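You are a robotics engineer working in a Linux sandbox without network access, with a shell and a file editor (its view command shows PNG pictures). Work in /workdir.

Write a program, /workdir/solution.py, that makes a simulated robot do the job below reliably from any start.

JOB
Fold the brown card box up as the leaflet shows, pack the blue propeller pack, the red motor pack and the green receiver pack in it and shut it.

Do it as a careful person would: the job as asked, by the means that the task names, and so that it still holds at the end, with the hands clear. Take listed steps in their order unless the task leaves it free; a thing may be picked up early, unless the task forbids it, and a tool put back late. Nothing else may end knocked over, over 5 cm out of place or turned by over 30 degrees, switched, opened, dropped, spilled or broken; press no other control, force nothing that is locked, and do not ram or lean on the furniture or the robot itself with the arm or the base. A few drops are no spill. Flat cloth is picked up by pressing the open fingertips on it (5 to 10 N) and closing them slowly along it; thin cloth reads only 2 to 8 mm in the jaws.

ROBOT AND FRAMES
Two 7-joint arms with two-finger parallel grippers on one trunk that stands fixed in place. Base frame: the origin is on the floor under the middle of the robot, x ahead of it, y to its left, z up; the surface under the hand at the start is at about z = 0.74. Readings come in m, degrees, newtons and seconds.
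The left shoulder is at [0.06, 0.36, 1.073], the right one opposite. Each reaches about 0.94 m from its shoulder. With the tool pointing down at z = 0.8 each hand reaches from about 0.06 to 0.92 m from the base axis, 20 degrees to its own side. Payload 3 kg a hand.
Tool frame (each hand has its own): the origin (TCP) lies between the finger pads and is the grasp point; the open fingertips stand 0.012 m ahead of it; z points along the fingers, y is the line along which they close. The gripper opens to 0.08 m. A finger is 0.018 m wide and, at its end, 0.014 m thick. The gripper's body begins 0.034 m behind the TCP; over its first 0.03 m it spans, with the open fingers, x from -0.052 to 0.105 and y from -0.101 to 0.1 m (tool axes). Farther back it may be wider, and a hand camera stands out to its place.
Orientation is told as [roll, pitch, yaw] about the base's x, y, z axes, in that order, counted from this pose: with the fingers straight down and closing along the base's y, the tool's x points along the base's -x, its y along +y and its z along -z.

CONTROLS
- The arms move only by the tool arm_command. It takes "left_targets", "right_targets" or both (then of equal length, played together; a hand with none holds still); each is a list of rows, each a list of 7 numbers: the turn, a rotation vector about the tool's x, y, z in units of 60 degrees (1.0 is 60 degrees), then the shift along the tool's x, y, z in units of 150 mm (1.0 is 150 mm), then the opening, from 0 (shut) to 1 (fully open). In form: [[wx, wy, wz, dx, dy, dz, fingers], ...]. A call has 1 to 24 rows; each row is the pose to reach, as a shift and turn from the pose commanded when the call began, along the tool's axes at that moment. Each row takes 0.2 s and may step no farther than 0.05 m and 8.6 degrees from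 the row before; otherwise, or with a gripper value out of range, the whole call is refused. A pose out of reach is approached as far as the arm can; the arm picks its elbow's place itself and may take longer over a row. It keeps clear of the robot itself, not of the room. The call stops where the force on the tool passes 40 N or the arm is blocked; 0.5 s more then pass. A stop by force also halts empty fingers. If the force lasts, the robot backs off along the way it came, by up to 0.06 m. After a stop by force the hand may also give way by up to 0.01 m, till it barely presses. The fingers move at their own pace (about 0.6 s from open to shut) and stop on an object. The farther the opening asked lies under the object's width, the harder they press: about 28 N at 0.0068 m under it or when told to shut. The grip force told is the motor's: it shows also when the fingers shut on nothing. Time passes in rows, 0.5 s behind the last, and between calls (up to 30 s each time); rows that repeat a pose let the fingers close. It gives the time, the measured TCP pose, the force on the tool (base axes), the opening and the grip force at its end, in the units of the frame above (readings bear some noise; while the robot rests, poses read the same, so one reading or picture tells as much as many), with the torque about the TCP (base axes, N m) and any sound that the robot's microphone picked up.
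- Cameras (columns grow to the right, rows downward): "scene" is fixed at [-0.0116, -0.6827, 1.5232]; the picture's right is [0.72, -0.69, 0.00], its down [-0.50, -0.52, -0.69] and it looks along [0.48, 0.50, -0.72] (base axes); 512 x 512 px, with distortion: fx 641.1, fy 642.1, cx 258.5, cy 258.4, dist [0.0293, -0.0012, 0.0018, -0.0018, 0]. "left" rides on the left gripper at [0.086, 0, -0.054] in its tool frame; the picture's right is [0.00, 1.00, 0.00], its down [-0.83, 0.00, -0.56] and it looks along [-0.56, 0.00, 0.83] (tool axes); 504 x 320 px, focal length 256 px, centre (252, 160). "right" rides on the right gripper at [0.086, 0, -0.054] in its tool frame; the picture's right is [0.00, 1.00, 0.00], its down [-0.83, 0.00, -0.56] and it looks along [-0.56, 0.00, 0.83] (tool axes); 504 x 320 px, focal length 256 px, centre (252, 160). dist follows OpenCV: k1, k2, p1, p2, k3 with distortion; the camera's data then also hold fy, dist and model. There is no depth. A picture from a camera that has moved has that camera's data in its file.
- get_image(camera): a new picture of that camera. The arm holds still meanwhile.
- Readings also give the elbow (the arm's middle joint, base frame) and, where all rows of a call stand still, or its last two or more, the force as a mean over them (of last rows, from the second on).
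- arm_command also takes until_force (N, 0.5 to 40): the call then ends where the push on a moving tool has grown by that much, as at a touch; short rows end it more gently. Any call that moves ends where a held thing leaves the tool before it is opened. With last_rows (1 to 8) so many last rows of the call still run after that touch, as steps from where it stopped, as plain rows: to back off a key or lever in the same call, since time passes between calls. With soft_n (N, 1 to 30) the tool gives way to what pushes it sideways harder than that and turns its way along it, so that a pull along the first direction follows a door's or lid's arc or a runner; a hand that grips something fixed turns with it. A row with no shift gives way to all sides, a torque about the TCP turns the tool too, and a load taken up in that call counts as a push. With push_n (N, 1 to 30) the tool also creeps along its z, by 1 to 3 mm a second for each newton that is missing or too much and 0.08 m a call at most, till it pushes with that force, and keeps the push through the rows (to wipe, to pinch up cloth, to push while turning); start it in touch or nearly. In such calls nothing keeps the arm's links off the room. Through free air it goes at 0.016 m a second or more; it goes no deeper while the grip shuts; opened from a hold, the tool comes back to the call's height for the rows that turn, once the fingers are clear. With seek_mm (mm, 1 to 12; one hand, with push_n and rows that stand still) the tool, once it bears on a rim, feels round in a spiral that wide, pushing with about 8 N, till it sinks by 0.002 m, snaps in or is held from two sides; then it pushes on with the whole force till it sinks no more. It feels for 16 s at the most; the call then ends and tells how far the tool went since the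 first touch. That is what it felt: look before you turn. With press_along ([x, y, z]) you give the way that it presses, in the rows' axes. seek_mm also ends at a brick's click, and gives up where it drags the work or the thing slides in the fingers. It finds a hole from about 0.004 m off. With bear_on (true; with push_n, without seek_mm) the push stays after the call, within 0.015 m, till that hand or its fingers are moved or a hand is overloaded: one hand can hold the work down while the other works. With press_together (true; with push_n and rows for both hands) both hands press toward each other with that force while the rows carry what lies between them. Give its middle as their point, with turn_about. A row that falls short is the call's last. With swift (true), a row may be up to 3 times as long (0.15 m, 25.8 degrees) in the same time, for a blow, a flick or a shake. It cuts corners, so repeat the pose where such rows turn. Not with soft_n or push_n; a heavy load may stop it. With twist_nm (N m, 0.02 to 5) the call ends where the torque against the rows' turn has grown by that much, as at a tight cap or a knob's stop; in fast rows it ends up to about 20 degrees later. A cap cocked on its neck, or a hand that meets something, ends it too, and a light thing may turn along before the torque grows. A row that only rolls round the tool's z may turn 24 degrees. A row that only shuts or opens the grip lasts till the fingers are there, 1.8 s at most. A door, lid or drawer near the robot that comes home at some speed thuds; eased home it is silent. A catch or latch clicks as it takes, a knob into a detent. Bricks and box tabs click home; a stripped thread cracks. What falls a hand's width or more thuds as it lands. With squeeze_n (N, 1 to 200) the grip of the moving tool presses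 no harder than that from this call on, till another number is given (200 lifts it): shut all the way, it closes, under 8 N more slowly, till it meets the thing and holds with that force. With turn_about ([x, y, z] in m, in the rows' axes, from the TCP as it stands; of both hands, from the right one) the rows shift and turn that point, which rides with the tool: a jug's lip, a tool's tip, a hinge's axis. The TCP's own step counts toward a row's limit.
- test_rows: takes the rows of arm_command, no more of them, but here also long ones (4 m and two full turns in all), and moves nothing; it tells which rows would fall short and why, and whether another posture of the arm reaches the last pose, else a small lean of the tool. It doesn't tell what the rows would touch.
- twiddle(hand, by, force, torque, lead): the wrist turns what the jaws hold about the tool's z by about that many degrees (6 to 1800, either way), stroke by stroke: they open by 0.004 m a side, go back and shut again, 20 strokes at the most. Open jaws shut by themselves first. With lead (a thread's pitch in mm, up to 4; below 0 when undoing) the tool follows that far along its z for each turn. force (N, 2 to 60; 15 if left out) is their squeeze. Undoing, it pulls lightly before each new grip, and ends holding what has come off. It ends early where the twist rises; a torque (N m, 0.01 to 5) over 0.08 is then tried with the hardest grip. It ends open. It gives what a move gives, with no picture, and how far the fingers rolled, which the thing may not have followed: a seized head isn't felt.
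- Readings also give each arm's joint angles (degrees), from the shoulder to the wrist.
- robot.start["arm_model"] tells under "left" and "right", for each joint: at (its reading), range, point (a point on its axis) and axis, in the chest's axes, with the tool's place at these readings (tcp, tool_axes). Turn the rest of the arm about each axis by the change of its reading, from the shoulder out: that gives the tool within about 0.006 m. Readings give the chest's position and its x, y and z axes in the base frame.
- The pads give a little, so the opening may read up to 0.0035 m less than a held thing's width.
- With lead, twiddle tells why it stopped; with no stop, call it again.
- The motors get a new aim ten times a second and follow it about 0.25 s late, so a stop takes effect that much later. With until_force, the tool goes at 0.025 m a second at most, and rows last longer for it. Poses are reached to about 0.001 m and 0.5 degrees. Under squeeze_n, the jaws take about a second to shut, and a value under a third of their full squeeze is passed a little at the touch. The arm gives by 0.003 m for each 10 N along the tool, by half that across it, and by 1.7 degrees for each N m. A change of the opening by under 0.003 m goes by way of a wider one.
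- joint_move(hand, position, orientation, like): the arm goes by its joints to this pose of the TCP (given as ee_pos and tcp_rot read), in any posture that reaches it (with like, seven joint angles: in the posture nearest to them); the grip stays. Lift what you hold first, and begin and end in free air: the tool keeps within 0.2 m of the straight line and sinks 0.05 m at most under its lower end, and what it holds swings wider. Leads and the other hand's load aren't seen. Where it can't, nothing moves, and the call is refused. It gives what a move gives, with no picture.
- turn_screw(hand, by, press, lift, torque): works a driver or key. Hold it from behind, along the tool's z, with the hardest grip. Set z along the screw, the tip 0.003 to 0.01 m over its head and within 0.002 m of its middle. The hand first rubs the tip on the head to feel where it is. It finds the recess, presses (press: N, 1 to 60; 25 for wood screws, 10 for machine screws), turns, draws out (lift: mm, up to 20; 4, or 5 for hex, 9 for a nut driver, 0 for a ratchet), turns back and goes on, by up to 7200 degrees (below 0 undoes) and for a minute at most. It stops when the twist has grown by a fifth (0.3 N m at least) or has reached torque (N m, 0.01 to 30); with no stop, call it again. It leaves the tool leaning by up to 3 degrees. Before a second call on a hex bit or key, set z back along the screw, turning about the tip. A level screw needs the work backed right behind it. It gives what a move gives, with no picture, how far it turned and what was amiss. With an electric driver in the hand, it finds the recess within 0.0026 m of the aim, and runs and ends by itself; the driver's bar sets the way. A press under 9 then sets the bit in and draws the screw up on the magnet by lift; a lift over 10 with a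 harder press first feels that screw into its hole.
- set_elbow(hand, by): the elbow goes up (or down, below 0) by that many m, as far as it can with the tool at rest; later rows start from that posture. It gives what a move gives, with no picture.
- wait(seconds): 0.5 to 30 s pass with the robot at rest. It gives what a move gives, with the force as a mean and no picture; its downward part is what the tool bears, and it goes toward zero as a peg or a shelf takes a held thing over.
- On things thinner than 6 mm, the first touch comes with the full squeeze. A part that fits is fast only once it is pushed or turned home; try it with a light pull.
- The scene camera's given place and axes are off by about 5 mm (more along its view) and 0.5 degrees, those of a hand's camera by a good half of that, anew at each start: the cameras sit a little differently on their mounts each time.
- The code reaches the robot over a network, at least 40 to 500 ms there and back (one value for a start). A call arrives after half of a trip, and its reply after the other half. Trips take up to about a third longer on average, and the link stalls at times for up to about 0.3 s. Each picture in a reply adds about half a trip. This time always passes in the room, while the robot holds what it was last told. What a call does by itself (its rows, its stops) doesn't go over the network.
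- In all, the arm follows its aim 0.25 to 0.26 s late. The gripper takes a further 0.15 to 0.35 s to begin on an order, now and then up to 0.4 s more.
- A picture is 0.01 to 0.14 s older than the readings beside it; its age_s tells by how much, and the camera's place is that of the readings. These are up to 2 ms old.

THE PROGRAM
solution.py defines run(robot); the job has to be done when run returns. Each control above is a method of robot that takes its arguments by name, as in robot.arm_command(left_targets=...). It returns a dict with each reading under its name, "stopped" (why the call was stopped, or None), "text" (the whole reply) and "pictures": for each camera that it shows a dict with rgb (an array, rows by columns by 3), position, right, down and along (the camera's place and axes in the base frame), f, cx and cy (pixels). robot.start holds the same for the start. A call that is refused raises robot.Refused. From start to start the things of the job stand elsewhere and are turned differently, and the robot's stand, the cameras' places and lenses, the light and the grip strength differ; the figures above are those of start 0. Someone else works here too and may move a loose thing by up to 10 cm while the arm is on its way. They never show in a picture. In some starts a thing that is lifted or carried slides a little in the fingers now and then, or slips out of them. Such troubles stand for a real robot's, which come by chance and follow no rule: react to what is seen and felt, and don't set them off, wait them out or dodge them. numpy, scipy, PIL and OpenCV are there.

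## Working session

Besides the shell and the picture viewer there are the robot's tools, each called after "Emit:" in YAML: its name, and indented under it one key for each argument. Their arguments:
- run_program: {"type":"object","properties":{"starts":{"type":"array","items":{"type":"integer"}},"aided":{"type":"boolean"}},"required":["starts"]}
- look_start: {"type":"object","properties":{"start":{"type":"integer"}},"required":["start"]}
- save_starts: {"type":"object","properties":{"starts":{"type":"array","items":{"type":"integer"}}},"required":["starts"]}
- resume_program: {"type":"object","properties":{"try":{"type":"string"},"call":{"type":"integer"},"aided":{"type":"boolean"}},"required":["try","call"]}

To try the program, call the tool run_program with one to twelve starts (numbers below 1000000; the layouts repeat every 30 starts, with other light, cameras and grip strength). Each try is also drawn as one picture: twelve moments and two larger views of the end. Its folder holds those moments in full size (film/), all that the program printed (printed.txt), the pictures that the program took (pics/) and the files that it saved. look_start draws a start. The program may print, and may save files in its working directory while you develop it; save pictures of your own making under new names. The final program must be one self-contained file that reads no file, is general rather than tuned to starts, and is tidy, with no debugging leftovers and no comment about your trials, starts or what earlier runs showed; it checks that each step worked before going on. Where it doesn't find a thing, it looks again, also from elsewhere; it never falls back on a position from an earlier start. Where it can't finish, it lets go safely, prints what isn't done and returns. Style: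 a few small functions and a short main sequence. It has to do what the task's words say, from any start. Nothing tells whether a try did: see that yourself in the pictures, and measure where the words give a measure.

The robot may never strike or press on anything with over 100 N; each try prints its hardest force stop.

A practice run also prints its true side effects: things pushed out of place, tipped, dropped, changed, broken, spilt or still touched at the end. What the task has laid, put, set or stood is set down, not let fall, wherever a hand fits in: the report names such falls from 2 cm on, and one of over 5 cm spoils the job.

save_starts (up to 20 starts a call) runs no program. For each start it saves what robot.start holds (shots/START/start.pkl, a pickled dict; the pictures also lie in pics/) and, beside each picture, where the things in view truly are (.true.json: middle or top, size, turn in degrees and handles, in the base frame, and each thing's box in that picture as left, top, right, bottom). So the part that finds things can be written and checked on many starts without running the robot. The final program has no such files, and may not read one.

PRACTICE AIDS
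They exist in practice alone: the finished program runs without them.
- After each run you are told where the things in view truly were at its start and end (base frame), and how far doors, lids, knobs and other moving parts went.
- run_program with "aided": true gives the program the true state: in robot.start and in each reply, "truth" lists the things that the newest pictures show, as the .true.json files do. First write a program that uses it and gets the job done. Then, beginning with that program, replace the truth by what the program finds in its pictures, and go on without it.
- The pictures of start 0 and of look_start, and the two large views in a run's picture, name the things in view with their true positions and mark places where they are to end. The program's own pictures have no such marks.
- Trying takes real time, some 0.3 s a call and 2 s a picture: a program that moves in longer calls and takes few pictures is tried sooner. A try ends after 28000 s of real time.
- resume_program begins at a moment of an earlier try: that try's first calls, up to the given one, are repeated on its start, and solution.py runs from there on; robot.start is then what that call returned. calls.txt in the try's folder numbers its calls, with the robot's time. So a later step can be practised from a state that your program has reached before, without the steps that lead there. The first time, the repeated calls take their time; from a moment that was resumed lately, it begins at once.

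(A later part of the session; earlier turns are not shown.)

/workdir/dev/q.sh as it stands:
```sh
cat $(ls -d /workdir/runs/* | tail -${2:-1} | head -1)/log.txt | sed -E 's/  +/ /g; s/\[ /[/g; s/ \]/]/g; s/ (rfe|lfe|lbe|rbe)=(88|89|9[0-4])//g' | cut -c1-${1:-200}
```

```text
truly, parts that move: brown card box left side turns from 90 (shut) to 0 (open) degrees: -0 at the start, -0 to 126.3 on the way, 89.6 at the end; brown card box front wall turns from 90 (shut) to 0 (open) degrees: -0 at the start, -0.3 to 99.1 on the way, 89.5 at the end; brown card box back wall turns from 90 (shut) to 0 (open) degrees: -0 at the start, -0.7 to 32.1 on the way, 32.1 at the end; brown card box left front ear turns from 90 (shut) to 0 (open) degrees: -0 at the start, -0 to 165.8 on the way, 89.6 at the end; brown card box right side turns from 90 (shut) to 0 (open) degrees: -0 at the start, -0 to 125.9 on the way, 89.6 at the end; brown card box left back ear turns from 90 (shut) to 0 (open) degrees: 0 at the start, 0 to 165.6 on the way, 87.8 at the end; brown card box wall top turns from 90 (shut) to 0 (open) degrees: -0 at the start, -0.1 to 93.9 on the way, 93.3 at the end; brown card box right front ear turns from 90 (shut) to 0 (open) degrees: -0 at the start, -0 to 166 on the way, 89.6 at the end

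start 13: the program ran to its end; ended at 416 s after 195 calls; force stops 5, the hardest at 45 N; side effects: none; picture: runs/102_start13/film.png
truly, at the start (base frame, m): brown card box middle [0.396, -0.158, 0.741], turned 173.0 degrees; blue propeller pack middle [0.332, 0.1, 0.749], turned -175.0 degrees; brown card box inside top [0.396, -0.16, 0.743], turned 173.0 degrees; red motor pack middle [0.425, 0.094, 0.75], turned 38.0 degrees; green receiver pack middle [0.537, 0.042, 0.748], turned 158.0 degrees; brown card box back wall middle [0.381, -0.269, 0.741], turned to -0.0 degrees (shut 90.0, open 0.0); brown card box left back ear middle [0.478, -0.281, 0.741], turned to 0.0 degrees (shut 90.0, open 0.0); brown card box left side middle [0.492, -0.171, 0.741], turned to -0.0 degrees (shut 90.0, open 0.0); brown card box right back ear middle [0.285, -0.256, 0.741], turned to 0.0 degrees (shut 90.0, open 0.0); box leaflet middle [0.649, -0.22, 0.873], turned -90.0 degrees; brown card box lid middle [0.368, -0.375, 0.741], turned to 0.0 degrees (shut 90.0, open 0.0); brown card box left lid wing middle [0.453, -0.39, 0.741], turned to 0.0 degrees (shut 90.0, open 0.0); brown card box right side middle [0.3, -0.145, 0.741], turned to -0.0 degrees (shut 90.0, open 0.0); brown card box right lid wing middle [0.281, -0.367, 0.741], turned to 0.0 degrees (shut 90.0, open 0.0); brown card box left front ear middle [0.507, -0.059, 0.741], turned to -0.0 degrees (shut 90.0, open 0.0); brown card box inner wall middle [0.418, 0.01, 0.741], turned to 0.0 degrees (shut 90.0, open 0.0)
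truly, at the end (base frame, m): brown card box middle [0.387, -0.098, 0.741], turned 178.0 degrees; blue propeller pack middle [0.553, 0.114, 0.749], turned 90.0 degrees; brown card box inside top [0.387, -0.1, 0.743], turned 178.0 degrees; green receiver pack middle [0.537, 0.042, 0.748], turned 158.0 degrees; brown card box inner wall middle [0.393, 0.037, 0.807], turned to 22.2 degrees (shut 90.0, open 0.0); brown card box wall top middle [0.392, 0.026, 0.781], turned to 1.4 degrees (shut 90.0, open 0.0); brown card box left front ear middle [0.448, -0.018, 0.778], turned to 91.1 degrees (shut 90.0, open 0.0); brown card box right front ear middle [0.333, -0.013, 0.778], turned to 89.8 degrees (shut 90.0, open 0.0); brown card box front wall middle [0.392, 0.006, 0.76], turned to 46.1 degrees (shut 90.0, open 0.0); brown card box lid middle [0.378, -0.317, 0.742], turned to -0.0 degrees (shut 90.0, open 0.0); brown card box left back ear middle [0.442, -0.183, 0.778], turned to 91.3 degrees (shut 90.0, open 0.0); brown card box back wall middle [0.382, -0.21, 0.742], turned to 0.0 degrees (shut 90.0, open 0.0); brown card box left lid wing middle [0.465, -0.324, 0.742], turned to 0.4 degrees (shut 90.0, open 0.0); brown card box right back ear middle [0.299, -0.206, 0.764], turned to 0.1 degrees (shut 90.0, open 0.0); brown card box left side middle [0.471, -0.102, 0.764], turned to 61.6 degrees (shut 90.0, open 0.0); brown card box right side middle [0.304, -0.095, 0.764], turned to 62.4 degrees (shut 90.0, open 0.0)
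truly, parts that move: brown card box back wall turns from 90 (shut) to 0 (open) degrees: -0 at the start, -0.9 to 0.3 on the way, 0 at the end; brown card box left back ear turns from 90 (shut) to 0 (open) degrees: 0 at the start, 0 to 169.1 on the way, 91.3 at the end; brown card box left side turns from 90 (shut) to 0 (open) degrees: -0 at the start, -0 to 122 on the way, 61.6 at the end; brown card box right back ear turns from 90 (shut) to 0 (open) degrees: 0 at the start, 0 to 0.1 on the way, 0.1 at the end; brown card box lid turns from 90 (shut) to 0 (open) degrees: 0 at the start, -0.3 to 1.7 on the way, -0 at the end; brown card box left lid wing turns from 90 (shut) to 0 (open) degrees: 0 at the start, 0 to 0.4 on the way, 0.4 at the end; brown card box right side turns from 90 (shut) to 0 (open) degrees: -0 at the start, -0.1 to 127 on the way, 62.4 at the end; brown card box right lid wing turns from 90 (shut) to 0 (open) degrees: 0 at the start, 0 to 0.4 on the way, 0.4 at the end

start 27: the program ran to its end; ended at 876 s after 399 calls; force stops 2, the hardest at 40 N; side effects: none; picture: runs/102_start27/film.png
truly, at the start (base frame, m): brown card box middle [0.471, -0.251, 0.741], turned -178.0 degrees; blue propeller pack middle [0.338, 0.022, 0.749], turned -85.0 degrees; brown card box inside top [0.471, -0.252, 0.743], turned -178.0 degrees; red motor pack middle [0.464, -0.004, 0.75], turned 157.0 degrees; green receiver pack middle [0.601, -0.003, 0.748], turned -120.0 degrees; bearing carton middle [0.733, -0.062, 1.243], turned -87.0 degrees; label carton middle [0.733, -0.325, 1.249], turned -94.0 degrees; brown card box back wall middle [0.475, -0.363, 0.741], turned to -0.0 degrees (shut 90.0, open 0.0);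 brown card box right back ear middle [0.378, -0.365, 0.741], turned to 0.0 degrees (shut 90.0, open 0.0); lens carton middle [0.733, -0.241, 1.247], turned -89.0 degrees; lamp strip carton middle [0.733, -0.417, 1.262], turned -87.0 degrees; box leaflet middle [0.699, -0.27, 0.873], turned -90.0 degrees; brown card box left back ear middle [0.572, -0.359, 0.741], turned to 0.0 degrees (shut 90.0, open 0.0); brown card box right side middle [0.374, -0.254, 0.741], turned to -0.0 degrees (shut 90.0, open 0.0); brown card box lid middle [0.478, -0.47, 0.741], turned to 0.0 degrees (shut 90.0, open 0.0); brown card box left side middle [0.568, -0.248, 0.741], turned to -0.0 degrees (shut 90.0, open 0.0)
truly, at the end (base frame, m): brown card box middle [0.44, -0.081, 0.741], turned -178.0 degrees; brown card box wall top middle [0.437, 0.002, 0.792], turned to 94.1 degrees (shut 90.0, open 0.0); brown card box lid flap middle [0.437, -0.006, 0.77], turned to 86.6 degrees (shut 90.0, open 0.0); brown card box front wall middle [0.437, 0.005, 0.767], turned to 89.5 degrees (shut 90.0, open 0.0); brown card box inner wall middle [0.437, -0.002, 0.767], turned to 85.1 degrees (shut 90.0, open 0.0); brown card box lid middle [0.44, -0.089, 0.792], turned to 93.1 degrees (shut 90.0, open 0.0); brown card box back wall middle [0.442, -0.169, 0.767], turned to 87.5 degrees (shut 90.0, open 0.0); brown card box left lid wing middle [0.507, -0.083, 0.772], turned to 88.4 degrees (shut 90.0, open 0.0); brown card box right lid wing middle [0.372, -0.088, 0.772], turned to 88.0 degrees (shut 90.0, open 0.0); brown card box left side middle [0.511, -0.079, 0.767], turned to 89.7 degrees (shut 90.0, open 0.0); brown card box right back ear middle [0.399, -0.166, 0.767], turned to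 89.5 degrees (shut 90.0, open 0.0); brown card box right side middle [0.368, -0.084, 0.767], turned to 90.0 degrees (shut 90.0, open 0.0); box leaflet middle [0.699, -0.27, 0.873], turned -90.0 degrees; light switch middle [0.786, 0.11, 1.15], turned to 9.0 degrees (shut -9.0, open 9.0); lens carton middle [0.733, -0.241, 1.247], turned -89.0 degrees; label carton middle [0.733, -0.325, 1.249], turned -94.0 degrees
truly, parts that move: brown card box back wall turns from 90 (shut) to 0 (open) degrees: -0 at the start, -0.6 to 90.5 on the way, 87.5 at the end; brown card box right back ear turns from 90 (shut) to 0 (open) degrees: 0 at the start, 0 to 166.6 on the way, 89.5 at the end; brown card box left back ear turns from 90 (shut) to 0 (open) degrees: 0 at the start, 0 to 166.4 on the way, 89.4 at the end; brown card box right side turns from 90 (shut) to 0 (open) degrees: -0 at the start, -0 to 130.3 on the way, 90 at the end; brown card box lid turns from 90 (shut) to 0 (open) degrees: 0 at the start, -1.2 to 93.1 on the way, 93.1 at the end; brown card box left side turns from 90 (shut) to 0 (open) degrees: -0 at the start, -0 to 127.2 on the way, 89.7 at the end; brown card box right front ear turns from 90 (shut) to 0 (open) degrees: -0 at the start, -0 to 166.1 on the way, 89.6 at the end; brown card box inner wall turns from 90 (shut) to 0 (open) degrees: 0 at the start, 0 to 108.5 on the way, 85.1 at the end

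start 6: the program ran to its end; ended at 758 s after 347 calls; force stops 0; side effects: none; picture: runs/102_start6/film.png
truly, at the start (base frame, m): brown card box middle [0.482, -0.015, 0.741], turned 162.0 degrees; blue propeller pack middle [0.401, 0.175, 0.749], turned -174.0 degrees; brown card box inside top [0.481, -0.017, 0.743], turned 162.0 degrees; red motor pack middle [0.513, 0.232, 0.75], turned 68.0 degrees; green receiver pack middle [0.673, 0.172, 0.748], turned -143.0 degrees; lens carton middle [0.783, -0.091, 1.247], turned -89.0 degrees; box leaflet middle [0.749, -0.12, 0.873], turned -90.0 degrees; brown card box left back ear middle [0.54, -0.151, 0.741], turned to 0.0 degrees (shut 90.0, open 0.0); brown card box back wall middle [0.447, -0.122, 0.741], turned to -0.0 degrees (shut 90.0, open 0.0); brown card box left side middle [0.574, -0.045, 0.741], turned to -0.0 degrees (shut 90.0, open 0.0); brown card box left lid wing middle [0.496, -0.254, 0.741], turned to 0.0 degrees (shut 90.0, open 0.0); brown card box lid middle [0.415, -0.224, 0.741], turned to 0.0 degrees (shut 90.0, open 0.0); brown card box right back ear middle [0.355, -0.092, 0.741], turned to 0.0 degrees (shut 90.0, open 0.0); brown card box right side middle [0.39, 0.015, 0.741], turned to -0.0 degrees (shut 90.0, open 0.0); brown card box left front ear middle [0.609, 0.062, 0.741], turned to -0.0 degrees (shut 90.0, open 0.0); brown card box front wall middle [0.517, 0.092, 0.741], turned to -0.0 degrees (shut 90.0, open 0.0)
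truly, at the end (base frame, m): brown card box middle [0.484, -0.018, 0.741], turned 174.0 degrees; brown card box wall top middle [0.493, 0.065, 0.793], turned to 88.7 degrees (shut 90.0, open 0.0); brown card box lid flap middle [0.492, 0.056, 0.773], turned to 87.5 degrees (shut 90.0, open 0.0); brown card box front wall middle [0.493, 0.068, 0.767], turned to 89.4 degrees (shut 90.0, open 0.0); brown card box inner wall middle [0.492, 0.061, 0.767], turned to 90.5 degrees (shut 90.0, open 0.0); brown card box lid middle [0.484, -0.026, 0.793], turned to 92.1 degrees (shut 90.0, open 0.0); brown card box back wall middle [0.476, -0.106, 0.767], turned to 87.5 degrees (shut 90.0, open 0.0); brown card box right lid wing middle [0.417, -0.016, 0.773], turned to 87.9 degrees (shut 90.0, open 0.0); brown card box left lid wing middle [0.551, -0.029, 0.773], turned to 88.6 degrees (shut 90.0, open 0.0); brown card box right side middle [0.413, -0.011, 0.767], turned to 89.3 degrees (shut 90.0, open 0.0); brown card box left side middle [0.556, -0.026, 0.767], turned to 89.2 degrees (shut 90.0, open 0.0); brown card box right back ear middle [0.433, -0.097, 0.767], turned to 89.4 degrees (shut 90.0, open 0.0); box leaflet middle [0.749, -0.12, 0.873], turned -90.0 degrees; lens carton middle [0.783, -0.091, 1.247], turned -89.0 degrees
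truly, parts that move: brown card box left back ear turns from 90 (shut) to 0 (open) degrees: 0 at the start, 0 to 165.4 on the way, 89.5 at the end; brown card box back wall turns from 90 (shut) to 0 (open) degrees: -0 at the start, -0.6 to 90.5 on the way, 87.5 at the end; brown card box left side turns from 90 (shut) to 0 (open) degrees: -0 at the start, -0 to 126.3 on the way, 89.2 at the end; brown card box left lid wing turns from 90 (shut) to 0 (open) degrees: 0 at the start, 0 to 172 on the way, 88.6 at the end; brown card box lid turns from 90 (shut) to 0 (open) degrees: 0 at the start, -1.2 to 92.1 on the way, 92.1 at the end; brown card box right back ear turns from 90 (shut) to 0 (open) degrees: 0 at the start, 0 to 167.2 on the way, 89.4 at the end; brown card box right side turns from 90 (shut) to 0 (open) degrees: -0 at the start, -0.5 to 125.3 on the way, 89.3 at the end; brown card box left front ear turns from 90 (shut) to 0 (open) degrees: -0 at the start, -0.1 to 166.4 on the way, 89.6 at the end

start 1: the program ran to its end; ended at 633 s after 317 calls; force stops 0; side effects: none; picture: runs/102_start1/film.png
truly, at the start (base frame, m): brown card box middle [0.411, -0.218, 0.741], turned 171.0 degrees; blue propeller pack middle [0.533, 0.011, 0.749], turned -88.0 degrees; brown card box inside top [0.41, -0.22, 0.743], turned 171.0 degrees; red motor pack middle [0.621, 0.11, 0.75], turned 74.0 degrees; green receiver pack middle [0.472, 0.065, 0.748], turned -75.0 degrees; light switch middle [0.786, 0.16, 1.15], turned to 9.0 degrees (shut -9.0, open 9.0); bearing carton middle [0.733, -0.012, 1.243], turned -87.0 degrees; box leaflet middle [0.699, -0.22, 0.873], turned -90.0 degrees; label carton middle [0.733,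 -0.275, 1.249], turned -94.0 degrees; lens carton middle [0.733, -0.191, 1.247], turned -89.0 degrees; brown card box left side middle [0.506, -0.234, 0.741], turned to -0.0 degrees (shut 90.0, open 0.0); skid carton middle [0.733, -0.103, 1.255], turned -92.0 degrees; lamp strip carton middle [0.733, -0.367, 1.262], turned -87.0 degrees; brown card box left back ear middle [0.488, -0.344, 0.741], turned to 0.0 degrees (shut 90.0, open 0.0); brown card box left front ear middle [0.524, -0.123, 0.741], turned to -0.0 degrees (shut 90.0, open 0.0); brown card box back wall middle [0.392, -0.329, 0.741], turned to -0.0 degrees (shut 90.0, open 0.0)
truly, at the end (base frame, m): brown card box middle [0.423, -0.071, 0.741], turned 175.0 degrees; blue propeller pack middle [0.555, 0.099, 0.749], turned -89.0 degrees; brown card box inside top [0.422, -0.072, 0.743], turned 175.0 degrees; red motor pack middle [0.621, 0.11, 0.75], turned 74.0 degrees; green receiver pack middle [0.484, 0.113, 0.748], turned -90.0 degrees; brown card box wall top middle [0.429, 0.013, 0.793], turned to 78.9 degrees (shut 90.0, open 0.0); brown card box inner wall middle [0.429, 0.009, 0.769], turned to 100.1 degrees (shut 90.0, open 0.0); brown card box front wall middle [0.43, 0.016, 0.767], turned to 89.6 degrees (shut 90.0, open 0.0); brown card box left lid wing middle [0.491, -0.299, 0.746], turned to 12.8 degrees (shut 90.0, open 0.0); brown card box left back ear middle [0.458, -0.164, 0.766], turned to 76.7 degrees (shut 90.0, open 0.0); brown card box lid middle [0.405, -0.289, 0.742], turned to -0.1 degrees (shut 90.0, open 0.0); brown card box left side middle [0.493, -0.076, 0.767], turned to 91.5 degrees (shut 90.0, open 0.0); brown card box right back ear middle [0.368, -0.163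, 0.768], turned to 63.2 degrees (shut 90.0, open 0.0); brown card box back wall middle [0.414, -0.182, 0.742], turned to 0.1 degrees (shut 90.0, open 0.0); brown card box right side middle [0.351, -0.065, 0.767], turned to 88.6 degrees (shut 90.0, open 0.0); brown card box right lid wing middle [0.319, -0.285, 0.749], turned to 21.2 degrees (shut 90.0, open 0.0)
truly, parts that move: light switch turns from -9 (shut) to 9 (open) degrees: 9 at the start, 9 to 9 on the way, 9 at the end; brown card box left side turns from 90 (shut) to 0 (open) degrees: -0 at the start, -0 to 122.7 on the way, 91.5 at the end; brown card box left back ear turns from 90 (shut) to 0 (open) degrees: 0 at the start, 0 to 167.1 on the way, 76.7 at the end; brown card box left front ear turns from 90 (shut) to 0 (open) degrees: -0 at the start, -0 to 166.7 on the way, 89.6 at the end; brown card box back wall turns from 90 (shut) to 0 (open) degrees: -0 at the start, -0.6 to 4.9 on the way, 0.1 at the end; brown card box right back ear turns from 90 (shut) to 0 (open) degrees: 0 at the start, 0 to 165.2 on the way, 63.2 at the end; brown card box right side turns from 90 (shut) to 0 (open) degrees: -0 at the start, -0 to 126.6 on the way, 88.6 at the end; brown card box inner wall turns from 90 (shut) to 0 (open) degrees: 0 at the start, 0 to 112.1 on the way, 100.1 at the end

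start 4: the program ran to its end; ended at 777 s after 353 calls; force stops 1, the hardest at 40 N; side effects: none; picture: runs/102_start4/film.png
truly, at the start (base frame, m): brown card box middle [0.468, -0.169, 0.741], turned -168.0 degrees; blue propeller pack middle [0.471, 0.109, 0.749], turned -59.0 degrees; brown card box inside top [0.468, -0.17, 0.743], turned -168.0 degrees; red motor pack middle [0.585, 0.13, 0.75], turned 164.0 degrees; green receiver pack middle [0.589, 0.049, 0.748], turned 128.0 degrees; box leaflet middle [0.749, -0.22, 0.873], turned -90.0 degrees; brown card box left back ear middle [0.586, -0.257, 0.741], turned to 0.0 degrees (shut 90.0, open 0.0); brown card box left lid wing middle [0.6, -0.367, 0.741], turned to 0.0 degrees (shut 90.0, open 0.0); label carton middle [0.783, -0.275, 1.249], turned -94.0 degrees; brown card box back wall middle [0.492, -0.278, 0.741], turned to -0.0 degrees (shut 90.0, open 0.0); brown card box lid middle [0.515, -0.383, 0.741], turned to 0.0 degrees (shut 90.0, open 0.0); lens carton middle [0.783, -0.191, 1.247], turned -89.0 degrees; brown card box left side middle [0.562, -0.148, 0.741], turned to -0.0 degrees (shut 90.0, open 0.0); brown card box lid flap middle [0.537, -0.483, 0.741], turned to 0.0 degrees (shut 90.0, open 0.0); brown card box right lid wing middle [0.431, -0.405, 0.741], turned to 0.0 degrees (shut 90.0, open 0.0); brown card box right back ear middle [0.397, -0.299, 0.741], turned to 0.0 degrees (shut 90.0, open 0.0)
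truly, at the end (base frame, m): brown card box middle [0.484, -0.067, 0.741], turned 180.0 degrees; brown card box wall top middle [0.485, 0.016, 0.793], turned to 83.6 degrees (shut 90.0, open 0.0); brown card box lid flap middle [0.485, 0.008, 0.772], turned to 87.4 degrees (shut 90.0, open 0.0); brown card box lid middle [0.484, -0.074, 0.793], turned to 92.3 degrees (shut 90.0, open 0.0); brown card box inner wall middle [0.485, 0.012, 0.768], turned to 95.6 degrees (shut 90.0, open 0.0); brown card box front wall middle [0.485, 0.02, 0.767], turned to 89.5 degrees (shut 90.0, open 0.0); brown card box left lid wing middle [0.552, -0.072, 0.773], turned to 88.4 degrees (shut 90.0, open 0.0); brown card box right lid wing middle [0.417, -0.071, 0.773], turned to 88.3 degrees (shut 90.0, open 0.0); brown card box left side middle [0.556, -0.068, 0.767], turned to 89.2 degrees (shut 90.0, open 0.0); brown card box back wall middle [0.484, -0.155, 0.767], turned to 87.5 degrees (shut 90.0, open 0.0); brown card box right side middle [0.413, -0.067, 0.767], turned to 89.2 degrees (shut 90.0, open 0.0); brown card box right back ear middle [0.441, -0.15, 0.767], turned to 89.6 degrees (shut 90.0, open 0.0); box leaflet middle [0.749, -0.22, 0.873], turned -90.0 degrees; label carton middle [0.783, -0.275, 1.249], turned -94.0 degrees; lens carton middle [0.783, -0.191, 1.247], turned -89.0 degrees
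truly, parts that move: brown card box left back ear turns from 90 (shut) to 0 (open) degrees: 0 at the start, 0 to 165.8 on the way, 89.6 at the end; brown card box left lid wing turns from 90 (shut) to 0 (open) degrees: 0 at the start, 0 to 170.9 on the way, 88.4 at the end; brown card box back wall turns from 90 (shut) to 0 (open) degrees: -0 at the start, -0.6 to 90.5 on the way, 87.5 at the end; brown card box lid turns from 90 (shut) to 0 (open) degrees: 0 at the start, -0.5 to 92.3 on the way, 92.3 at the end; brown card box left side turns from 90 (shut) to 0 (open) degrees: -0 at the start, -0 to 125.7 on the way, 89.2 at the end; brown card box lid flap turns from 90 (shut) to 0 (open) degrees: 0 at the start, -5 to 108.1 on the way, 87.4 at the end; brown card box right lid wing turns from 90 (shut) to 0 (open) degrees: 0 at the start, 0 to 170.5 on the way, 88.3 at the end; brown card box right back ear turns from 90 (shut) to 0 (open) degrees: 0 at the start, 0 to 166.4 on the way, 89.6 at the end

start 5: the program ran to its end; ended at 780 s after 312 calls; force stops 0; side effects: none; picture: runs/102_start5/film.png
truly, at the start (base frame, m): brown card box middle [0.473, -0.14, 0.741], turned 179.0 degrees; blue propeller pack middle [0.391, 0.129, 0.749], turned -26.0 degrees; brown card box inside top [0.473, -0.141, 0.743], turned 179.0 degrees; red motor pack middle [0.551, 0.09, 0.75], turned -56.0 degrees; green receiver pack middle [0.579, 0.172, 0.748], turned -29.0 degrees; box leaflet middle [0.699, -0.17, 0.873], turned -90.0 degrees; brown card box left side middle [0.57, -0.14, 0.741], turned to -0.0 degrees (shut 90.0, open 0.0); brown card box left back ear middle [0.569, -0.252, 0.741], turned to 0.0 degrees (shut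 90.0, open 0.0); brown card box back wall middle [0.472, -0.252, 0.741], turned to -0.0 degrees (shut 90.0, open 0.0); brown card box left front ear middle [0.571, -0.028, 0.741], turned to -0.0 degrees (shut 90.0, open 0.0); brown card box left lid wing middle [0.558, -0.363, 0.741], turned to 0.0 degrees (shut 90.0, open 0.0); brown card box front wall middle [0.474, -0.027, 0.741], turned to -0.0 degrees (shut 90.0, open 0.0); brown card box lid middle [0.471, -0.359, 0.741], turned to 0.0 degrees (shut 90.0, open 0.0); brown card box right side middle [0.376, -0.139, 0.741], turned to -0.0 degrees (shut 90.0, open 0.0); brown card box right back ear middle [0.375, -0.25, 0.741], turned to 0.0 degrees (shut 90.0, open 0.0); brown card box wall top middle [0.474, 0.002, 0.741], turned to -0.0 degrees (shut 90.0, open 0.0)
truly, at the end (base frame, m): brown card box middle [0.427, -0.076, 0.741], turned 180.0 degrees; brown card box wall top middle [0.427, 0.007, 0.793], turned to 86.6 degrees (shut 90.0, open 0.0); brown card box lid flap middle [0.427, -0.001, 0.773], turned to 87.6 degrees (shut 90.0, open 0.0); brown card box inner wall middle [0.427, 0.003, 0.768], turned to 92.6 degrees (shut 90.0, open 0.0); brown card box front wall middle [0.427, 0.01, 0.767], turned to 89.4 degrees (shut 90.0, open 0.0); brown card box lid middle [0.427, -0.084, 0.793], turned to 92.1 degrees (shut 90.0, open 0.0); brown card box left lid wing middle [0.494, -0.08, 0.773], turned to 88.9 degrees (shut 90.0, open 0.0); brown card box back wall middle [0.427, -0.164, 0.767], turned to 87.5 degrees (shut 90.0, open 0.0); brown card box left side middle [0.499, -0.076, 0.767], turned to 89.2 degrees (shut 90.0, open 0.0); brown card box right lid wing middle [0.359, -0.08,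 0.773], turned to 88.2 degrees (shut 90.0, open 0.0); brown card box right side middle [0.356, -0.076, 0.767], turned to 90.3 degrees (shut 90.0, open 0.0); box leaflet middle [0.699, -0.17, 0.873], turned -90.0 degrees; bearing carton middle [0.733, 0.038, 1.243], turned -87.0 degrees; label carton middle [0.733, -0.225, 1.249], turned -94.0 degrees; skid carton middle [0.733, -0.053, 1.255], turned -92.0 degrees; lamp strip carton middle [0.733, -0.317, 1.262], turned -87.0 degrees
truly, parts that move: brown card box left side turns from 90 (shut) to 0 (open) degrees: -0 at the start, -0 to 125.7 on the way, 89.2 at the end; brown card box left back ear turns from 90 (shut) to 0 (open) degrees: 0 at the start, 0 to 166.3 on the way, 89.6 at the end; brown card box back wall turns from 90 (shut) to 0 (open) degrees: -0 at the start, -0.6 to 90.5 on the way, 87.5 at the end; brown card box left front ear turns from 90 (shut) to 0 (open) degrees: -0 at the start, -0 to 166.5 on the way, 89.6 at the end; brown card box left lid wing turns from 90 (shut) to 0 (open) degrees: 0 at the start, 0 to 172 on the way, 88.9 at the end; brown card box front wall turns from 90 (shut) to 0 (open) degrees: -0 at the start, -0.2 to 96.4 on the way, 89.4 at the end; brown card box lid turns from 90 (shut) to 0 (open) degrees: 0 at the start, -1.3 to 92.1 on the way, 92.1 at the end; brown card box right side turns from 90 (shut) to 0 (open) degrees: -0 at the start, -0.1 to 124.3 on the way, 90.3 at the end

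start 7: the program ran to its end; ended at 805 s after 368 calls; force stops 2, the hardest at 43 N; side effects: none; picture: runs/102_start7/film.png
truly, at the start (base frame, m): brown card box middle [0.358, -0.147, 0.741], turned -169.0 degrees; blue propeller pack middle [0.345, 0.102, 0.749], turned 32.0 degrees; brown card box inside top [0.358, -0.149, 0.743], turned -169.0 degrees; red motor pack middle [0.434, 0.057, 0.75], turned -14.0 degrees; green receiver pack middle [0.55, 0.115, 0.748], turned -161.0 degrees; box leaflet middle [0.642, -0.232, 0.873], turned -90.0 degrees; brown card box left lid wing middle [0.487, -0.348, 0.741], turned to 0.0 degrees (shut 90.0, open 0.0); brown card box left back ear middle [0.475, -0.238, 0.741], turned to 0.0 degrees (shut 90.0, open 0.0); brown card box lid middle [0.401, -0.362, 0.741], turned to 0.0 degrees (shut 90.0, open 0.0); brown card box back wall middle [0.38, -0.257, 0.741], turned to -0.0 degrees (shut 90.0, open 0.0); brown card box left side middle [0.453, -0.128, 0.741], turned to -0.0 degrees (shut 90.0, open 0.0); brown card box lid flap middle [0.421, -0.462, 0.741], turned to 0.0 degrees (shut 90.0, open 0.0); label carton middle [0.683, -0.225, 1.249], turned -94.0 degrees; brown card box right lid wing middle [0.316, -0.382, 0.741], turned to 0.0 degrees (shut 90.0, open 0.0); brown card box left front ear middle [0.431, -0.018, 0.741], turned to -0.0 degrees (shut 90.0, open 0.0); brown card box right back ear middle [0.285, -0.276, 0.741], turned to 0.0 degrees (shut 90.0, open 0.0)
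truly, at the end (base frame, m): brown card box middle [0.371, 0.033, 0.741], turned -180.0 degrees; brown card box wall top middle [0.371, 0.116, 0.793], turned to 82.4 degrees (shut 90.0, open 0.0); brown card box lid flap middle [0.371, 0.108, 0.772], turned to 87.4 degrees (shut 90.0, open 0.0); brown card box inner wall middle [0.371, 0.112, 0.768], turned to 96.7 degrees (shut 90.0, open 0.0); brown card box front wall middle [0.371, 0.119, 0.767], turned to 89.5 degrees (shut 90.0, open 0.0); brown card box lid middle [0.371, 0.025, 0.793], turned to 92.2 degrees (shut 90.0, open 0.0); brown card box left lid wing middle [0.438, 0.029, 0.773], turned to 88.8 degrees (shut 90.0, open 0.0); brown card box back wall middle [0.371, -0.055, 0.767], turned to 87.5 degrees (shut 90.0, open 0.0); brown card box left side middle [0.443, 0.033, 0.767], turned to 89.2 degrees (shut 90.0, open 0.0); brown card box right lid wing middle [0.303, 0.029, 0.773], turned to 88.5 degrees (shut 90.0, open 0.0); brown card box right side middle [0.299, 0.032, 0.767], turned to 89.5 degrees (shut 90.0, open 0.0); box leaflet middle [0.642, -0.232, 0.873], turned -90.0 degrees; lens carton middle [0.683, -0.141, 1.247], turned -89.0 degrees; label carton middle [0.683, -0.225, 1.249], turned -94.0 degrees
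truly, parts that move: brown card box left lid wing turns from 90 (shut) to 0 (open) degrees: 0 at the start, 0 to 172 on the way, 88.8 at the end; brown card box left back ear turns from 90 (shut) to 0 (open) degrees: 0 at the start, 0 to 167.3 on the way, 89.5 at the end; brown card box lid turns from 90 (shut) to 0 (open) degrees: 0 at the start, -1.4 to 92.2 on the way, 92.2 at the end; brown card box back wall turns from 90 (shut) to 0 (open) degrees: -0 at the start, -0.9 to 90.5 on the way, 87.5 at the end; brown card box left side turns from 90 (shut) to 0 (open) degrees: -0 at the start, -0 to 125.3 on the way, 89.2 at the end; brown card box lid flap turns from 90 (shut) to 0 (open) degrees: 0 at the start, -2.6 to 106.7 on the way, 87.4 at the end; brown card box right lid wing turns from 90 (shut) to 0 (open) degrees: 0 at the start, 0 to 172 on the way, 88.5 at the end; brown card box left front ear turns from 90 (shut) to 0 (open) degrees: -0 at the start, -0 to 166.9 on the way, 89.6 at the end

start 8: the program ran to its end; ended at 362 s after 155 calls; force stops 1, the hardest at 40 N; side effects: none; picture: runs/102_start8/film.png
truly, at the start (base frame, m): brown card box middle [0.467, -0.104, 0.741], turned -175.0 degrees; blue propeller pack middle [0.387, 0.23, 0.749], turned 150.0 degrees; brown card box inside top [0.467, -0.106, 0.743], turned -175.0 degrees; red motor pack middle [0.593, 0.15, 0.75], turned -180.0 degrees; green receiver pack middle [0.478, 0.168, 0.748], turned 114.0 degrees; box leaflet middle [0.699, -0.12, 0.873], turned -90.0 degrees; lamp strip carton middle [0.733, -0.267, 1.262], turned -87.0 degrees; connector carton middle [0.733, -0.357, 1.24], turned -92.0 degrees; brown card box left back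 ear middle [0.573, -0.207, 0.741], turned to 0.0 degrees (shut 90.0, open 0.0); brown card box left side middle [0.564, -0.096, 0.741], turned to -0.0 degrees (shut 90.0, open 0.0); brown card box back wall middle [0.477, -0.216, 0.741], turned to -0.0 degrees (shut 90.0, open 0.0); brown card box left lid wing middle [0.572, -0.318, 0.741], turned to 0.0 degrees (shut 90.0, open 0.0); brown card box lid middle [0.486, -0.322, 0.741], turned to 0.0 degrees (shut 90.0, open 0.0); brown card box left front ear middle [0.555, 0.016, 0.741], turned to -0.0 degrees (shut 90.0, open 0.0); brown card box right back ear middle [0.38, -0.223, 0.741], turned to 0.0 degrees (shut 90.0, open 0.0); brown card box front wall middle [0.458, 0.008, 0.741], turned to -0.0 degrees (shut 90.0, open 0.0)
truly, at the end (base frame, m): brown card box middle [0.426, -0.116, 0.741], turned 178.0 degrees; blue propeller pack middle [0.387, 0.23, 0.749], turned 150.0 degrees; brown card box inside top [0.426, -0.117, 0.743], turned 178.0 degrees; red motor pack middle [0.593, 0.15, 0.75], turned -180.0 degrees; green receiver pack middle [0.478, 0.168, 0.748], turned 114.0 degrees; brown card box inner wall middle [0.429, -0.01, 0.805], turned to 77.0 degrees (shut 90.0, open 0.0); brown card box wall top middle [0.43, 0.005, 0.784], turned to 4.8 degrees (shut 90.0, open 0.0); brown card box left front ear middle [0.485, -0.032, 0.777], turned to 85.5 degrees (shut 90.0, open 0.0); brown card box front wall middle [0.429, -0.013, 0.761], turned to 50.7 degrees (shut 90.0, open 0.0); brown card box right front ear middle [0.372, -0.029, 0.777], turned to 87.1 degrees (shut 90.0, open 0.0); brown card box left back ear middle [0.481, -0.206, 0.777], turned to 78.3 degrees (shut 90.0, open 0.0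); brown card box lid middle [0.419, -0.335, 0.742], turned to -0.0 degrees (shut 90.0, open 0.0); brown card box right back ear middle [0.366, -0.201, 0.777], turned to 80.9 degrees (shut 90.0, open 0.0); brown card box back wall middle [0.422, -0.228, 0.742], turned to 0.0 degrees (shut 90.0, open 0.0); brown card box left lid wing middle [0.505, -0.341, 0.742], turned to 0.3 degrees (shut 90.0, open 0.0); brown card box left side middle [0.509, -0.118, 0.765], turned to 63.8 degrees (shut 90.0, open 0.0)
truly, parts that move: brown card box left back ear turns from 90 (shut) to 0 (open) degrees: 0 at the start, 0 to 166.7 on the way, 78.3 at the end; brown card box left side turns from 90 (shut) to 0 (open) degrees: -0 at the start, -0 to 126.2 on the way, 63.8 at the end; brown card box back wall turns from 90 (shut) to 0 (open) degrees: -0 at the start, -0.4 to 0.4 on the way, 0 at the end; brown card box left lid wing turns from 90 (shut) to 0 (open) degrees: 0 at the start, 0 to 0.3 on the way, 0.3 at the end; brown card box lid turns from 90 (shut) to 0 (open) degrees: 0 at the start, -0.5 to 1.2 on the way, -0 at the end; brown card box left front ear turns from 90 (shut) to 0 (open) degrees: -0 at the start, -0 to 169 on the way, 85.5 at the end; brown card box right back ear turns from 90 (shut) to 0 (open) degrees: 0 at the start, 0 to 165.5 on the way, 80.9 at the end; brown card box front wall turns from 90 (shut) to 0 (open) degrees: -0 at the start, -0.5 to 90.6 on the way, 50.7 at the end

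start 11: the program ran to its end; ended at 408 s after 158 calls; force stops 1, the hardest at 40 N; side effects: none; picture: runs/102_start11/film.png
truly, at the start (base frame, m): brown card box middle [0.471, -0.012, 0.741], turned 173.0 degrees; blue propeller pack middle [0.431, 0.246, 0.749], turned 149.0 degrees; brown card box inside top [0.471, -0.013, 0.743], turned 173.0 degrees; red motor pack middle [0.523, 0.285, 0.75], turned -91.0 degrees; green receiver pack middle [0.609, 0.233, 0.748], turned -31.0 degrees; brown card box back wall middle [0.457, -0.123, 0.741], turned to -0.0 degrees (shut 90.0, open 0.0); brown card box left side middle [0.567, -0.023, 0.741], turned to -0.0 degrees (shut 90.0, open 0.0); brown card box left back ear middle [0.554, -0.134, 0.741], turned to 0.0 degrees (shut 90.0, open 0.0); brown card box right side middle [0.374, 0.0, 0.741], turned to -0.0 degrees (shut 90.0, open 0.0); brown card box right back ear middle [0.361, -0.111, 0.741], turned to 0.0 degrees (shut 90.0, open 0.0); brown card box front wall middle [0.484, 0.1, 0.741], turned to -0.0 degrees (shut 90.0, open 0.0); brown card box lid middle [0.444, -0.229, 0.741], turned to 0.0 degrees (shut 90.0, open 0.0); brown card box left front ear middle [0.581, 0.088, 0.741], turned to -0.0 degrees (shut 90.0, open 0.0); box leaflet middle [0.749, -0.07, 0.873], turned -90.0 degrees; brown card box wall top middle [0.488, 0.128, 0.741], turned to -0.0 degrees (shut 90.0, open 0.0); brown card box left lid wing middle [0.53, -0.243, 0.741], turned to 0.0 degrees (shut 90.0, open 0.0)
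truly, at the end (base frame, m): brown card box middle [0.471, -0.007, 0.741], turned 178.0 degrees; blue propeller pack middle [0.431, 0.246, 0.749], turned 149.0 degrees; brown card box inside top [0.471, -0.009, 0.743], turned 178.0 degrees; red motor pack middle [0.523, 0.285, 0.75], turned -91.0 degrees; green receiver pack middle [0.609, 0.233, 0.748], turned -31.0 degrees; brown card box inner wall middle [0.475, 0.089, 0.8], turned to 67.0 degrees (shut 90.0, open 0.0); brown card box wall top middle [0.476, 0.111, 0.785], turned to 34.4 degrees (shut 90.0, open 0.0); brown card box left front ear middle [0.53, 0.076, 0.777], turned to 85.9 degrees (shut 90.0, open 0.0); brown card box front wall middle [0.475, 0.095, 0.762], turned to 51.3 degrees (shut 90.0, open 0.0); brown card box right front ear middle [0.419, 0.08, 0.777], turned to 85.8 degrees (shut 90.0, open 0.0); brown card box lid middle [0.461, -0.226, 0.741], turned to 0.0 degrees (shut 90.0, open 0.0); brown card box left back ear middle [0.523, -0.095, 0.777], turned to 85.3 degrees (shut 90.0, open 0.0); brown card box left lid wing middle [0.548, -0.233, 0.742], turned to 0.2 degrees (shut 90.0, open 0.0); brown card box left side middle [0.553, -0.011, 0.765], turned to 65.5 degrees (shut 90.0, open 0.0); brown card box back wall middle [0.466, -0.12, 0.741], turned to -0.0 degrees (shut 90.0, open 0.0); brown card box right back ear middle [0.41, -0.093, 0.776], turned to 79.5 degrees (shut 90.0, open 0.0)
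truly, parts that move: brown card box back wall turns from 90 (shut) to 0 (open) degrees: -0 at the start, -0.6 to 0.5 on the way, -0 at the end; brown card box left side turns from 90 (shut) to 0 (open) degrees: -0 at the start, -0 to 125.5 on the way, 65.5 at the end; brown card box left back ear turns from 90 (shut) to 0 (open) degrees: 0 at the start, 0 to 166.2 on the way, 85.3 at the end; brown card box right side turns from 90 (shut) to 0 (open) degrees: -0 at the start, -0.5 to 124.4 on the way, 87.1 at the end; brown card box right back ear turns from 90 (shut) to 0 (open) degrees: 0 at the start, 0 to 166.7 on the way, 79.5 at the end; brown card box front wall turns from 90 (shut) to 0 (open) degrees: -0 at the start, -0.5 to 90.6 on the way, 51.3 at the end; brown card box lid turns from 90 (shut) to 0 (open) degrees: 0 at the start, -0.4 to 0.5 on the way, 0 at the end; brown card box left front ear turns from 90 (shut) to 0 (open) degrees: -0 at the start, -0.1 to 166.4 on the way, 85.9 at the end
```

```bash
cd /workdir; cat > dev/tr.sh <<'E'
# troubles of a run
for d in /workdir/runs/$1_*; do echo "== $(basename $d)"; grep -n "^While\|^Not done\|^The \|Error" $d/log.txt | sed 's/While trying to //' | cut -c1-${2:-170}; grep -A12 Traceback $d/printed.txt | tail -4; done
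E
bash dev/tr.sh 102; for s in 23 8 11; do echo == $s; grep -E "hold_sides|lock_front" runs/102_start$s/log.txt | sed -E 's/  +/ /g; s/\[ /[/g; s/ \]/]/g' | cut -c1-170 | head -12; done
```

```text
== 102_start1
289:The job is not finished: could not fold the far wing to 90 degrees
== 102_start11
137:fold the front wall to 90 degrees: the front wall's tabs did not click home
145:The job is not finished: could not fold the front wall to 90 degrees
== 102_start13
126:fold the far front ear to 90 degrees: a move was stopped: stopped in row 5 (right hand): the force on the tool passed its limit at 45 N (the readings are from after t
167:fold the front wall to 90 degrees: the side walls did not come upright
175:The job is not finished: could not fold the front wall to 90 degrees
== 102_start15
288:pack the green receiver pack: the fingers met something on their way round the green receiver pack
292:While standing back: a move was stopped: stopped in row 7 (left hand): the arm was blocked; the commanded pose is now the measured one
294:While standing back: a move was stopped: stopped in row 3 (left hand): the arm was blocked (hand on something outside); the commanded pose is now the measured one
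296:While standing back: a move was stopped: stopped in row 4 (left hand): the arm was blocked; the commanded pose is now the measured one
298:While standing back: a move was stopped: stopped in row 3 (left hand): the arm was blocked (hand on something outside); the commanded pose is now the measured one
302:The job is not finished: the box was not found
== 102_start23
136:fold the front wall to 90 degrees: a move was stopped: stopped in row 5 (right hand): the force on the tool passed its limit at 40 N (the readings are from after the 
144:The job is not finished: could not fold the front wall to 90 degrees
== 102_start27
243:fold the near wing to 19 degrees: the card's edge was not felt
369:The box is folded, packed and shut.
== 102_start4
203:fold the near wing to 19 degrees: the card's edge was not felt
279:pack the red motor pack: the red motor pack slipped out of the fingers
328:The box is folded, packed and shut.
== 102_start5
286:The box is folded, packed and shut.
== 102_start6
320:The box is folded, packed and shut.
== 102_start7
339:The box is folded, packed and shut.
== 102_start8
134:fold the front wall to 90 degrees: the front wall's tabs did not click home
142:The job is not finished: could not fold the front wall to 90 degrees
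== 102_start9
330:The job is not finished: could not fold the back wall to 33 degrees
== 23
[143] hold_sides:351 R[1.2 -84.5 46.3] g28.3/0 F[2 1 20] b[7 0 0]0 fs=85 ns=92 FW=45 wt=19 iw=4 
[144] hold_sides:355 R[0.7 -84.6 45.] g27.9/0 F[2 1 27] b[7 0 0]0 fs=86 ns=92 FW=45 wt=19 iw=4 
[145] lock_front:370 L[-0.8 130.3 89.5] g59.6/0 F[0 1 -1] rF[3 0 26] b[7 0 0]0 fs=86 ns=92 FW=78 wt=25 iw=6 
[146] lock_front:371 L[0.7 67.6 56.6] g59.6/0 F[-1 1 3] rF[0 -1 26] b[7 0 0]0 fs=87 ns=92 FW=90 wt=68 ffe=93 iw=22 
[147] lock_front:374 L[-0.1 71.5 11.2] g36.2/1 F[1 -2 1] rF[0 -1 26] b[7 0 0]0 fs=88 ns=92 FW=89 wt=73 iw=76 
[148] lock_front:374 L[0.7 82.3 11.8] g9.0/35 F[-1 3 0] rF[0 -1 9] b[7 -1 0]0 fs=88 ns=92 FW=90 wt=69 nbe=94 iw=111 ['stopped in row 11 (left hand): the held thing left t
[149] lock_front:374 L[-0.4 82.7 12.3] g9.0/35 F[0 3 1] R[-0.3 -83.7 46.6] g30.5/0 F[0 1 10] b[6 0 0]0 fs=90 ns=92 FW=90 wt=69 nbe=96 iw=111 ['stopped in row 5 (right han
[150] lock_front:374 L[0.2 83.4 11.8] g8.9/35 F[0 3 0] R[-0.1 -83.9 46.6] g30.4/0 F[-1 0 10] b[6 0 0]0 fs=90 ns=92 FW=90 wt=68 nbe=95 iw=112 ['stopped in row 5 (right han
== 8
[131] hold_sides:351 R[1.9 -83.3 46.4] g32.7/0 F[1 2 24] b[5 0 0]-0 fs=85 nbe=96 FW=43 iw=26 wt=1 ns=89 
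[132] hold_sides:355 R[1.7 -83.2 44.5] g28.0/0 F[0 1 23] b[5 0 0]-0 fs=88 nbe=96 FW=43 iw=26 wt=1 ns=92 
[133] lock_front:370 L[1.1 130.2 90.8] g60.2/0 F[0 1 1] rF[0 1 23] b[5 0 0]-0 fs=88 nbe=96 FW=76 iw=35 wt=5 ns=92 
[134] lock_front:371 L[0.1 68.9 55.8] g60.3/0 F[2 1 2] rF[0 0 23] b[5 0 0]-0 fs=88 nbe=97 FW=90 iw=82 wt=14 ns=92 
[135] lock_front:374 L[-0. 71. 13.4] g36.8/4 F[0 -4 2] rF[0 1 23] b[5 0 0]1 fs=88 nbe=97 FW=88 iw=129 wt=8 ns=92 
[136] lock_front:374 L[-0. 82. 12.8] g33.8/31 F[0 -7 2] rF[0 0 23] b[5 10 0]1 fbe=80 fs=89 nbe=82 FW=89 iw=139 ns=92 
[137] lock_front:380 L[0. 82.2 12.8] g34.0/30 F[-2 1 4] R[1.5 -84.4 44.2] g28.4/0 F[1 -1 19] b[5 11 0]1 fbe=79 fs=90 nbe=81 FW=89 iw=141 wt=-2 ns=92 
[138] lock_front:380 L[0.2 82.1 12.6] g33.5/30 F[-7 6 20] R[1.6 -84.5 44.2] g28.4/0 F[1 -2 18] b[5 10 0]1 fbe=79 fs=90 nbe=81 FW=89 iw=142 wt=-4 ns=92 
[139] lock_front:380 L[0.4 82.2 12.6] g33.2/26 F[-6 3 28] R[1.6 -84.6 44.4] g28.2/0 F[1 -2 16] b[5 10 0]-0 fbe=79 fs=90 nbe=81 FW=90 iw=146 wt=-6 ns=92 
[140] lock_front:380 L[0.5 82.7 12.7] g31.9/31 F[-7 2 34] R[1.5 -84.7 44.4] g28.2/0 F[2 -2 15] b[5 10 0]-0 fbe=79 fs=90 nbe=81 FW=90 iw=146 wt=-4 ns=92 
[141] lock_front:380 L[0.7 83.6 13.] g30.2/26 F[-4 -2 20] R[1.6 -84.9 44.6] g28.3/0 F[1 -2 14] b[5 10 0]-0 fbe=79 fs=90 nbe=80 FW=90 iw=145 ns=92 
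[142] lock_front:380 L[0.8 84.7 12.7] g27.9/32 F[-7 3 28] R[1.7 -84.8 44.7] g28.4/0 F[2 -2 13] b[5 10 0]-0 fbe=79 fs=90 nbe=81 FW=90 iw=142 wt=7 ns=92 
== 11
[135] hold_sides:351 R[0.7 -81.3 46.2] g26.2/0 F[-4 1 21] b[1 0 0]0 fs=87 ns=92 FW=42 wt=5 iw=27 
[136] lock_front:370 L[-0.7 129.8 90.6] g59.8/0 F[0 0 1] rF[-4 0 20] b[1 -1 0]0 fs=87 ns=92 FW=73 wt=9 iw=37 
[137] lock_front:371 L[-0.8 68.8 56.] g59.7/0 F[1 1 2] rF[-4 0 21] b[1 -1 0]0 fs=87 ns=92 FW=90 wt=18 iw=77 
[138] lock_front:374 L[-0.6 69.9 13.2] g36.9/2 F[0 -2 2] rF[-3 0 20] b[1 0 0]0 fs=88 ns=92 FW=88 wt=13 iw=125 
[139] lock_front:374 L[-0.5 85.4 12.7] g9.1/20 F[0 6 1] rF[-3 -1 19] b[2 3 0]0 fs=89 ns=92 nbe=85 FW=91 wt=56 iw=122 
[140] lock_front:380 L[-0.7 85.1 11.7] g11.3/5 F[0 -4 0] R[1.6 -83. 45.6] g26.3/0 F[-2 -1 18] b[2 3 0]0 fs=89 fbe=86 ns=92 nbe=84 FW=90 wt=53 iw=123 
[141] lock_front:380 L[-0.5 85.4 11.2] g10.8/4 F[-7 2 17] R[1.6 -83.2 45.6] g26.5/0 F[-1 -2 17] b[2 3 0]0 fs=89 fbe=86 ns=92 nbe=84 FW=90 wt=57 iw=120 
[142] lock_front:380 L[-0.3 85.6 10.5] g11.5/5 F[-7 1 23] R[1.7 -83.3 45.7] g26.7/0 F[-1 -2 17] b[2 3 0]0 fs=89 fbe=86 ns=92 nbe=84 FW=90 wt=62 iw=114 
[143] lock_front:380 L[-0.1 85.8 10.] g11.9/6 F[-9 0 30] R[1.6 -83.2 46.] g26.8/0 F[0 -2 17] b[2 3 0]0 fs=89 fbe=86 ns=92 nbe=84 FW=90 wt=70 iw=107 
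[144] lock_front:380 L[0. 86.6 9.8] g9.1/24 F[-3 -2 15] R[1.6 -83.2 46.] g26.9/0 F[-1 -2 18] b[2 4 0]0 fs=89 fbe=86 ns=92 nbe=84 FW=90 wt=70 iw=110 
[145] lock_front:380 L[0.3 86. 9.8] g11.6/3 F[-5 -2 20] R[1.6 -83.2 46.] g26.9/0 F[0 -1 18] b[2 4 0]0 fs=89 fbe=86 ns=92 nbe=84 FW=90 wt=70 iw=108 
[146] lock_front:380 L[0.7 86. 9.7] g10.9/2 F[-9 2 31] R[1.6 -83.2 46.] g26.9/0 F[0 -2 17] b[2 4 0]0 fs=89 fbe=86 ns=92 nbe=84 FW=90 wt=70 iw=108 
```

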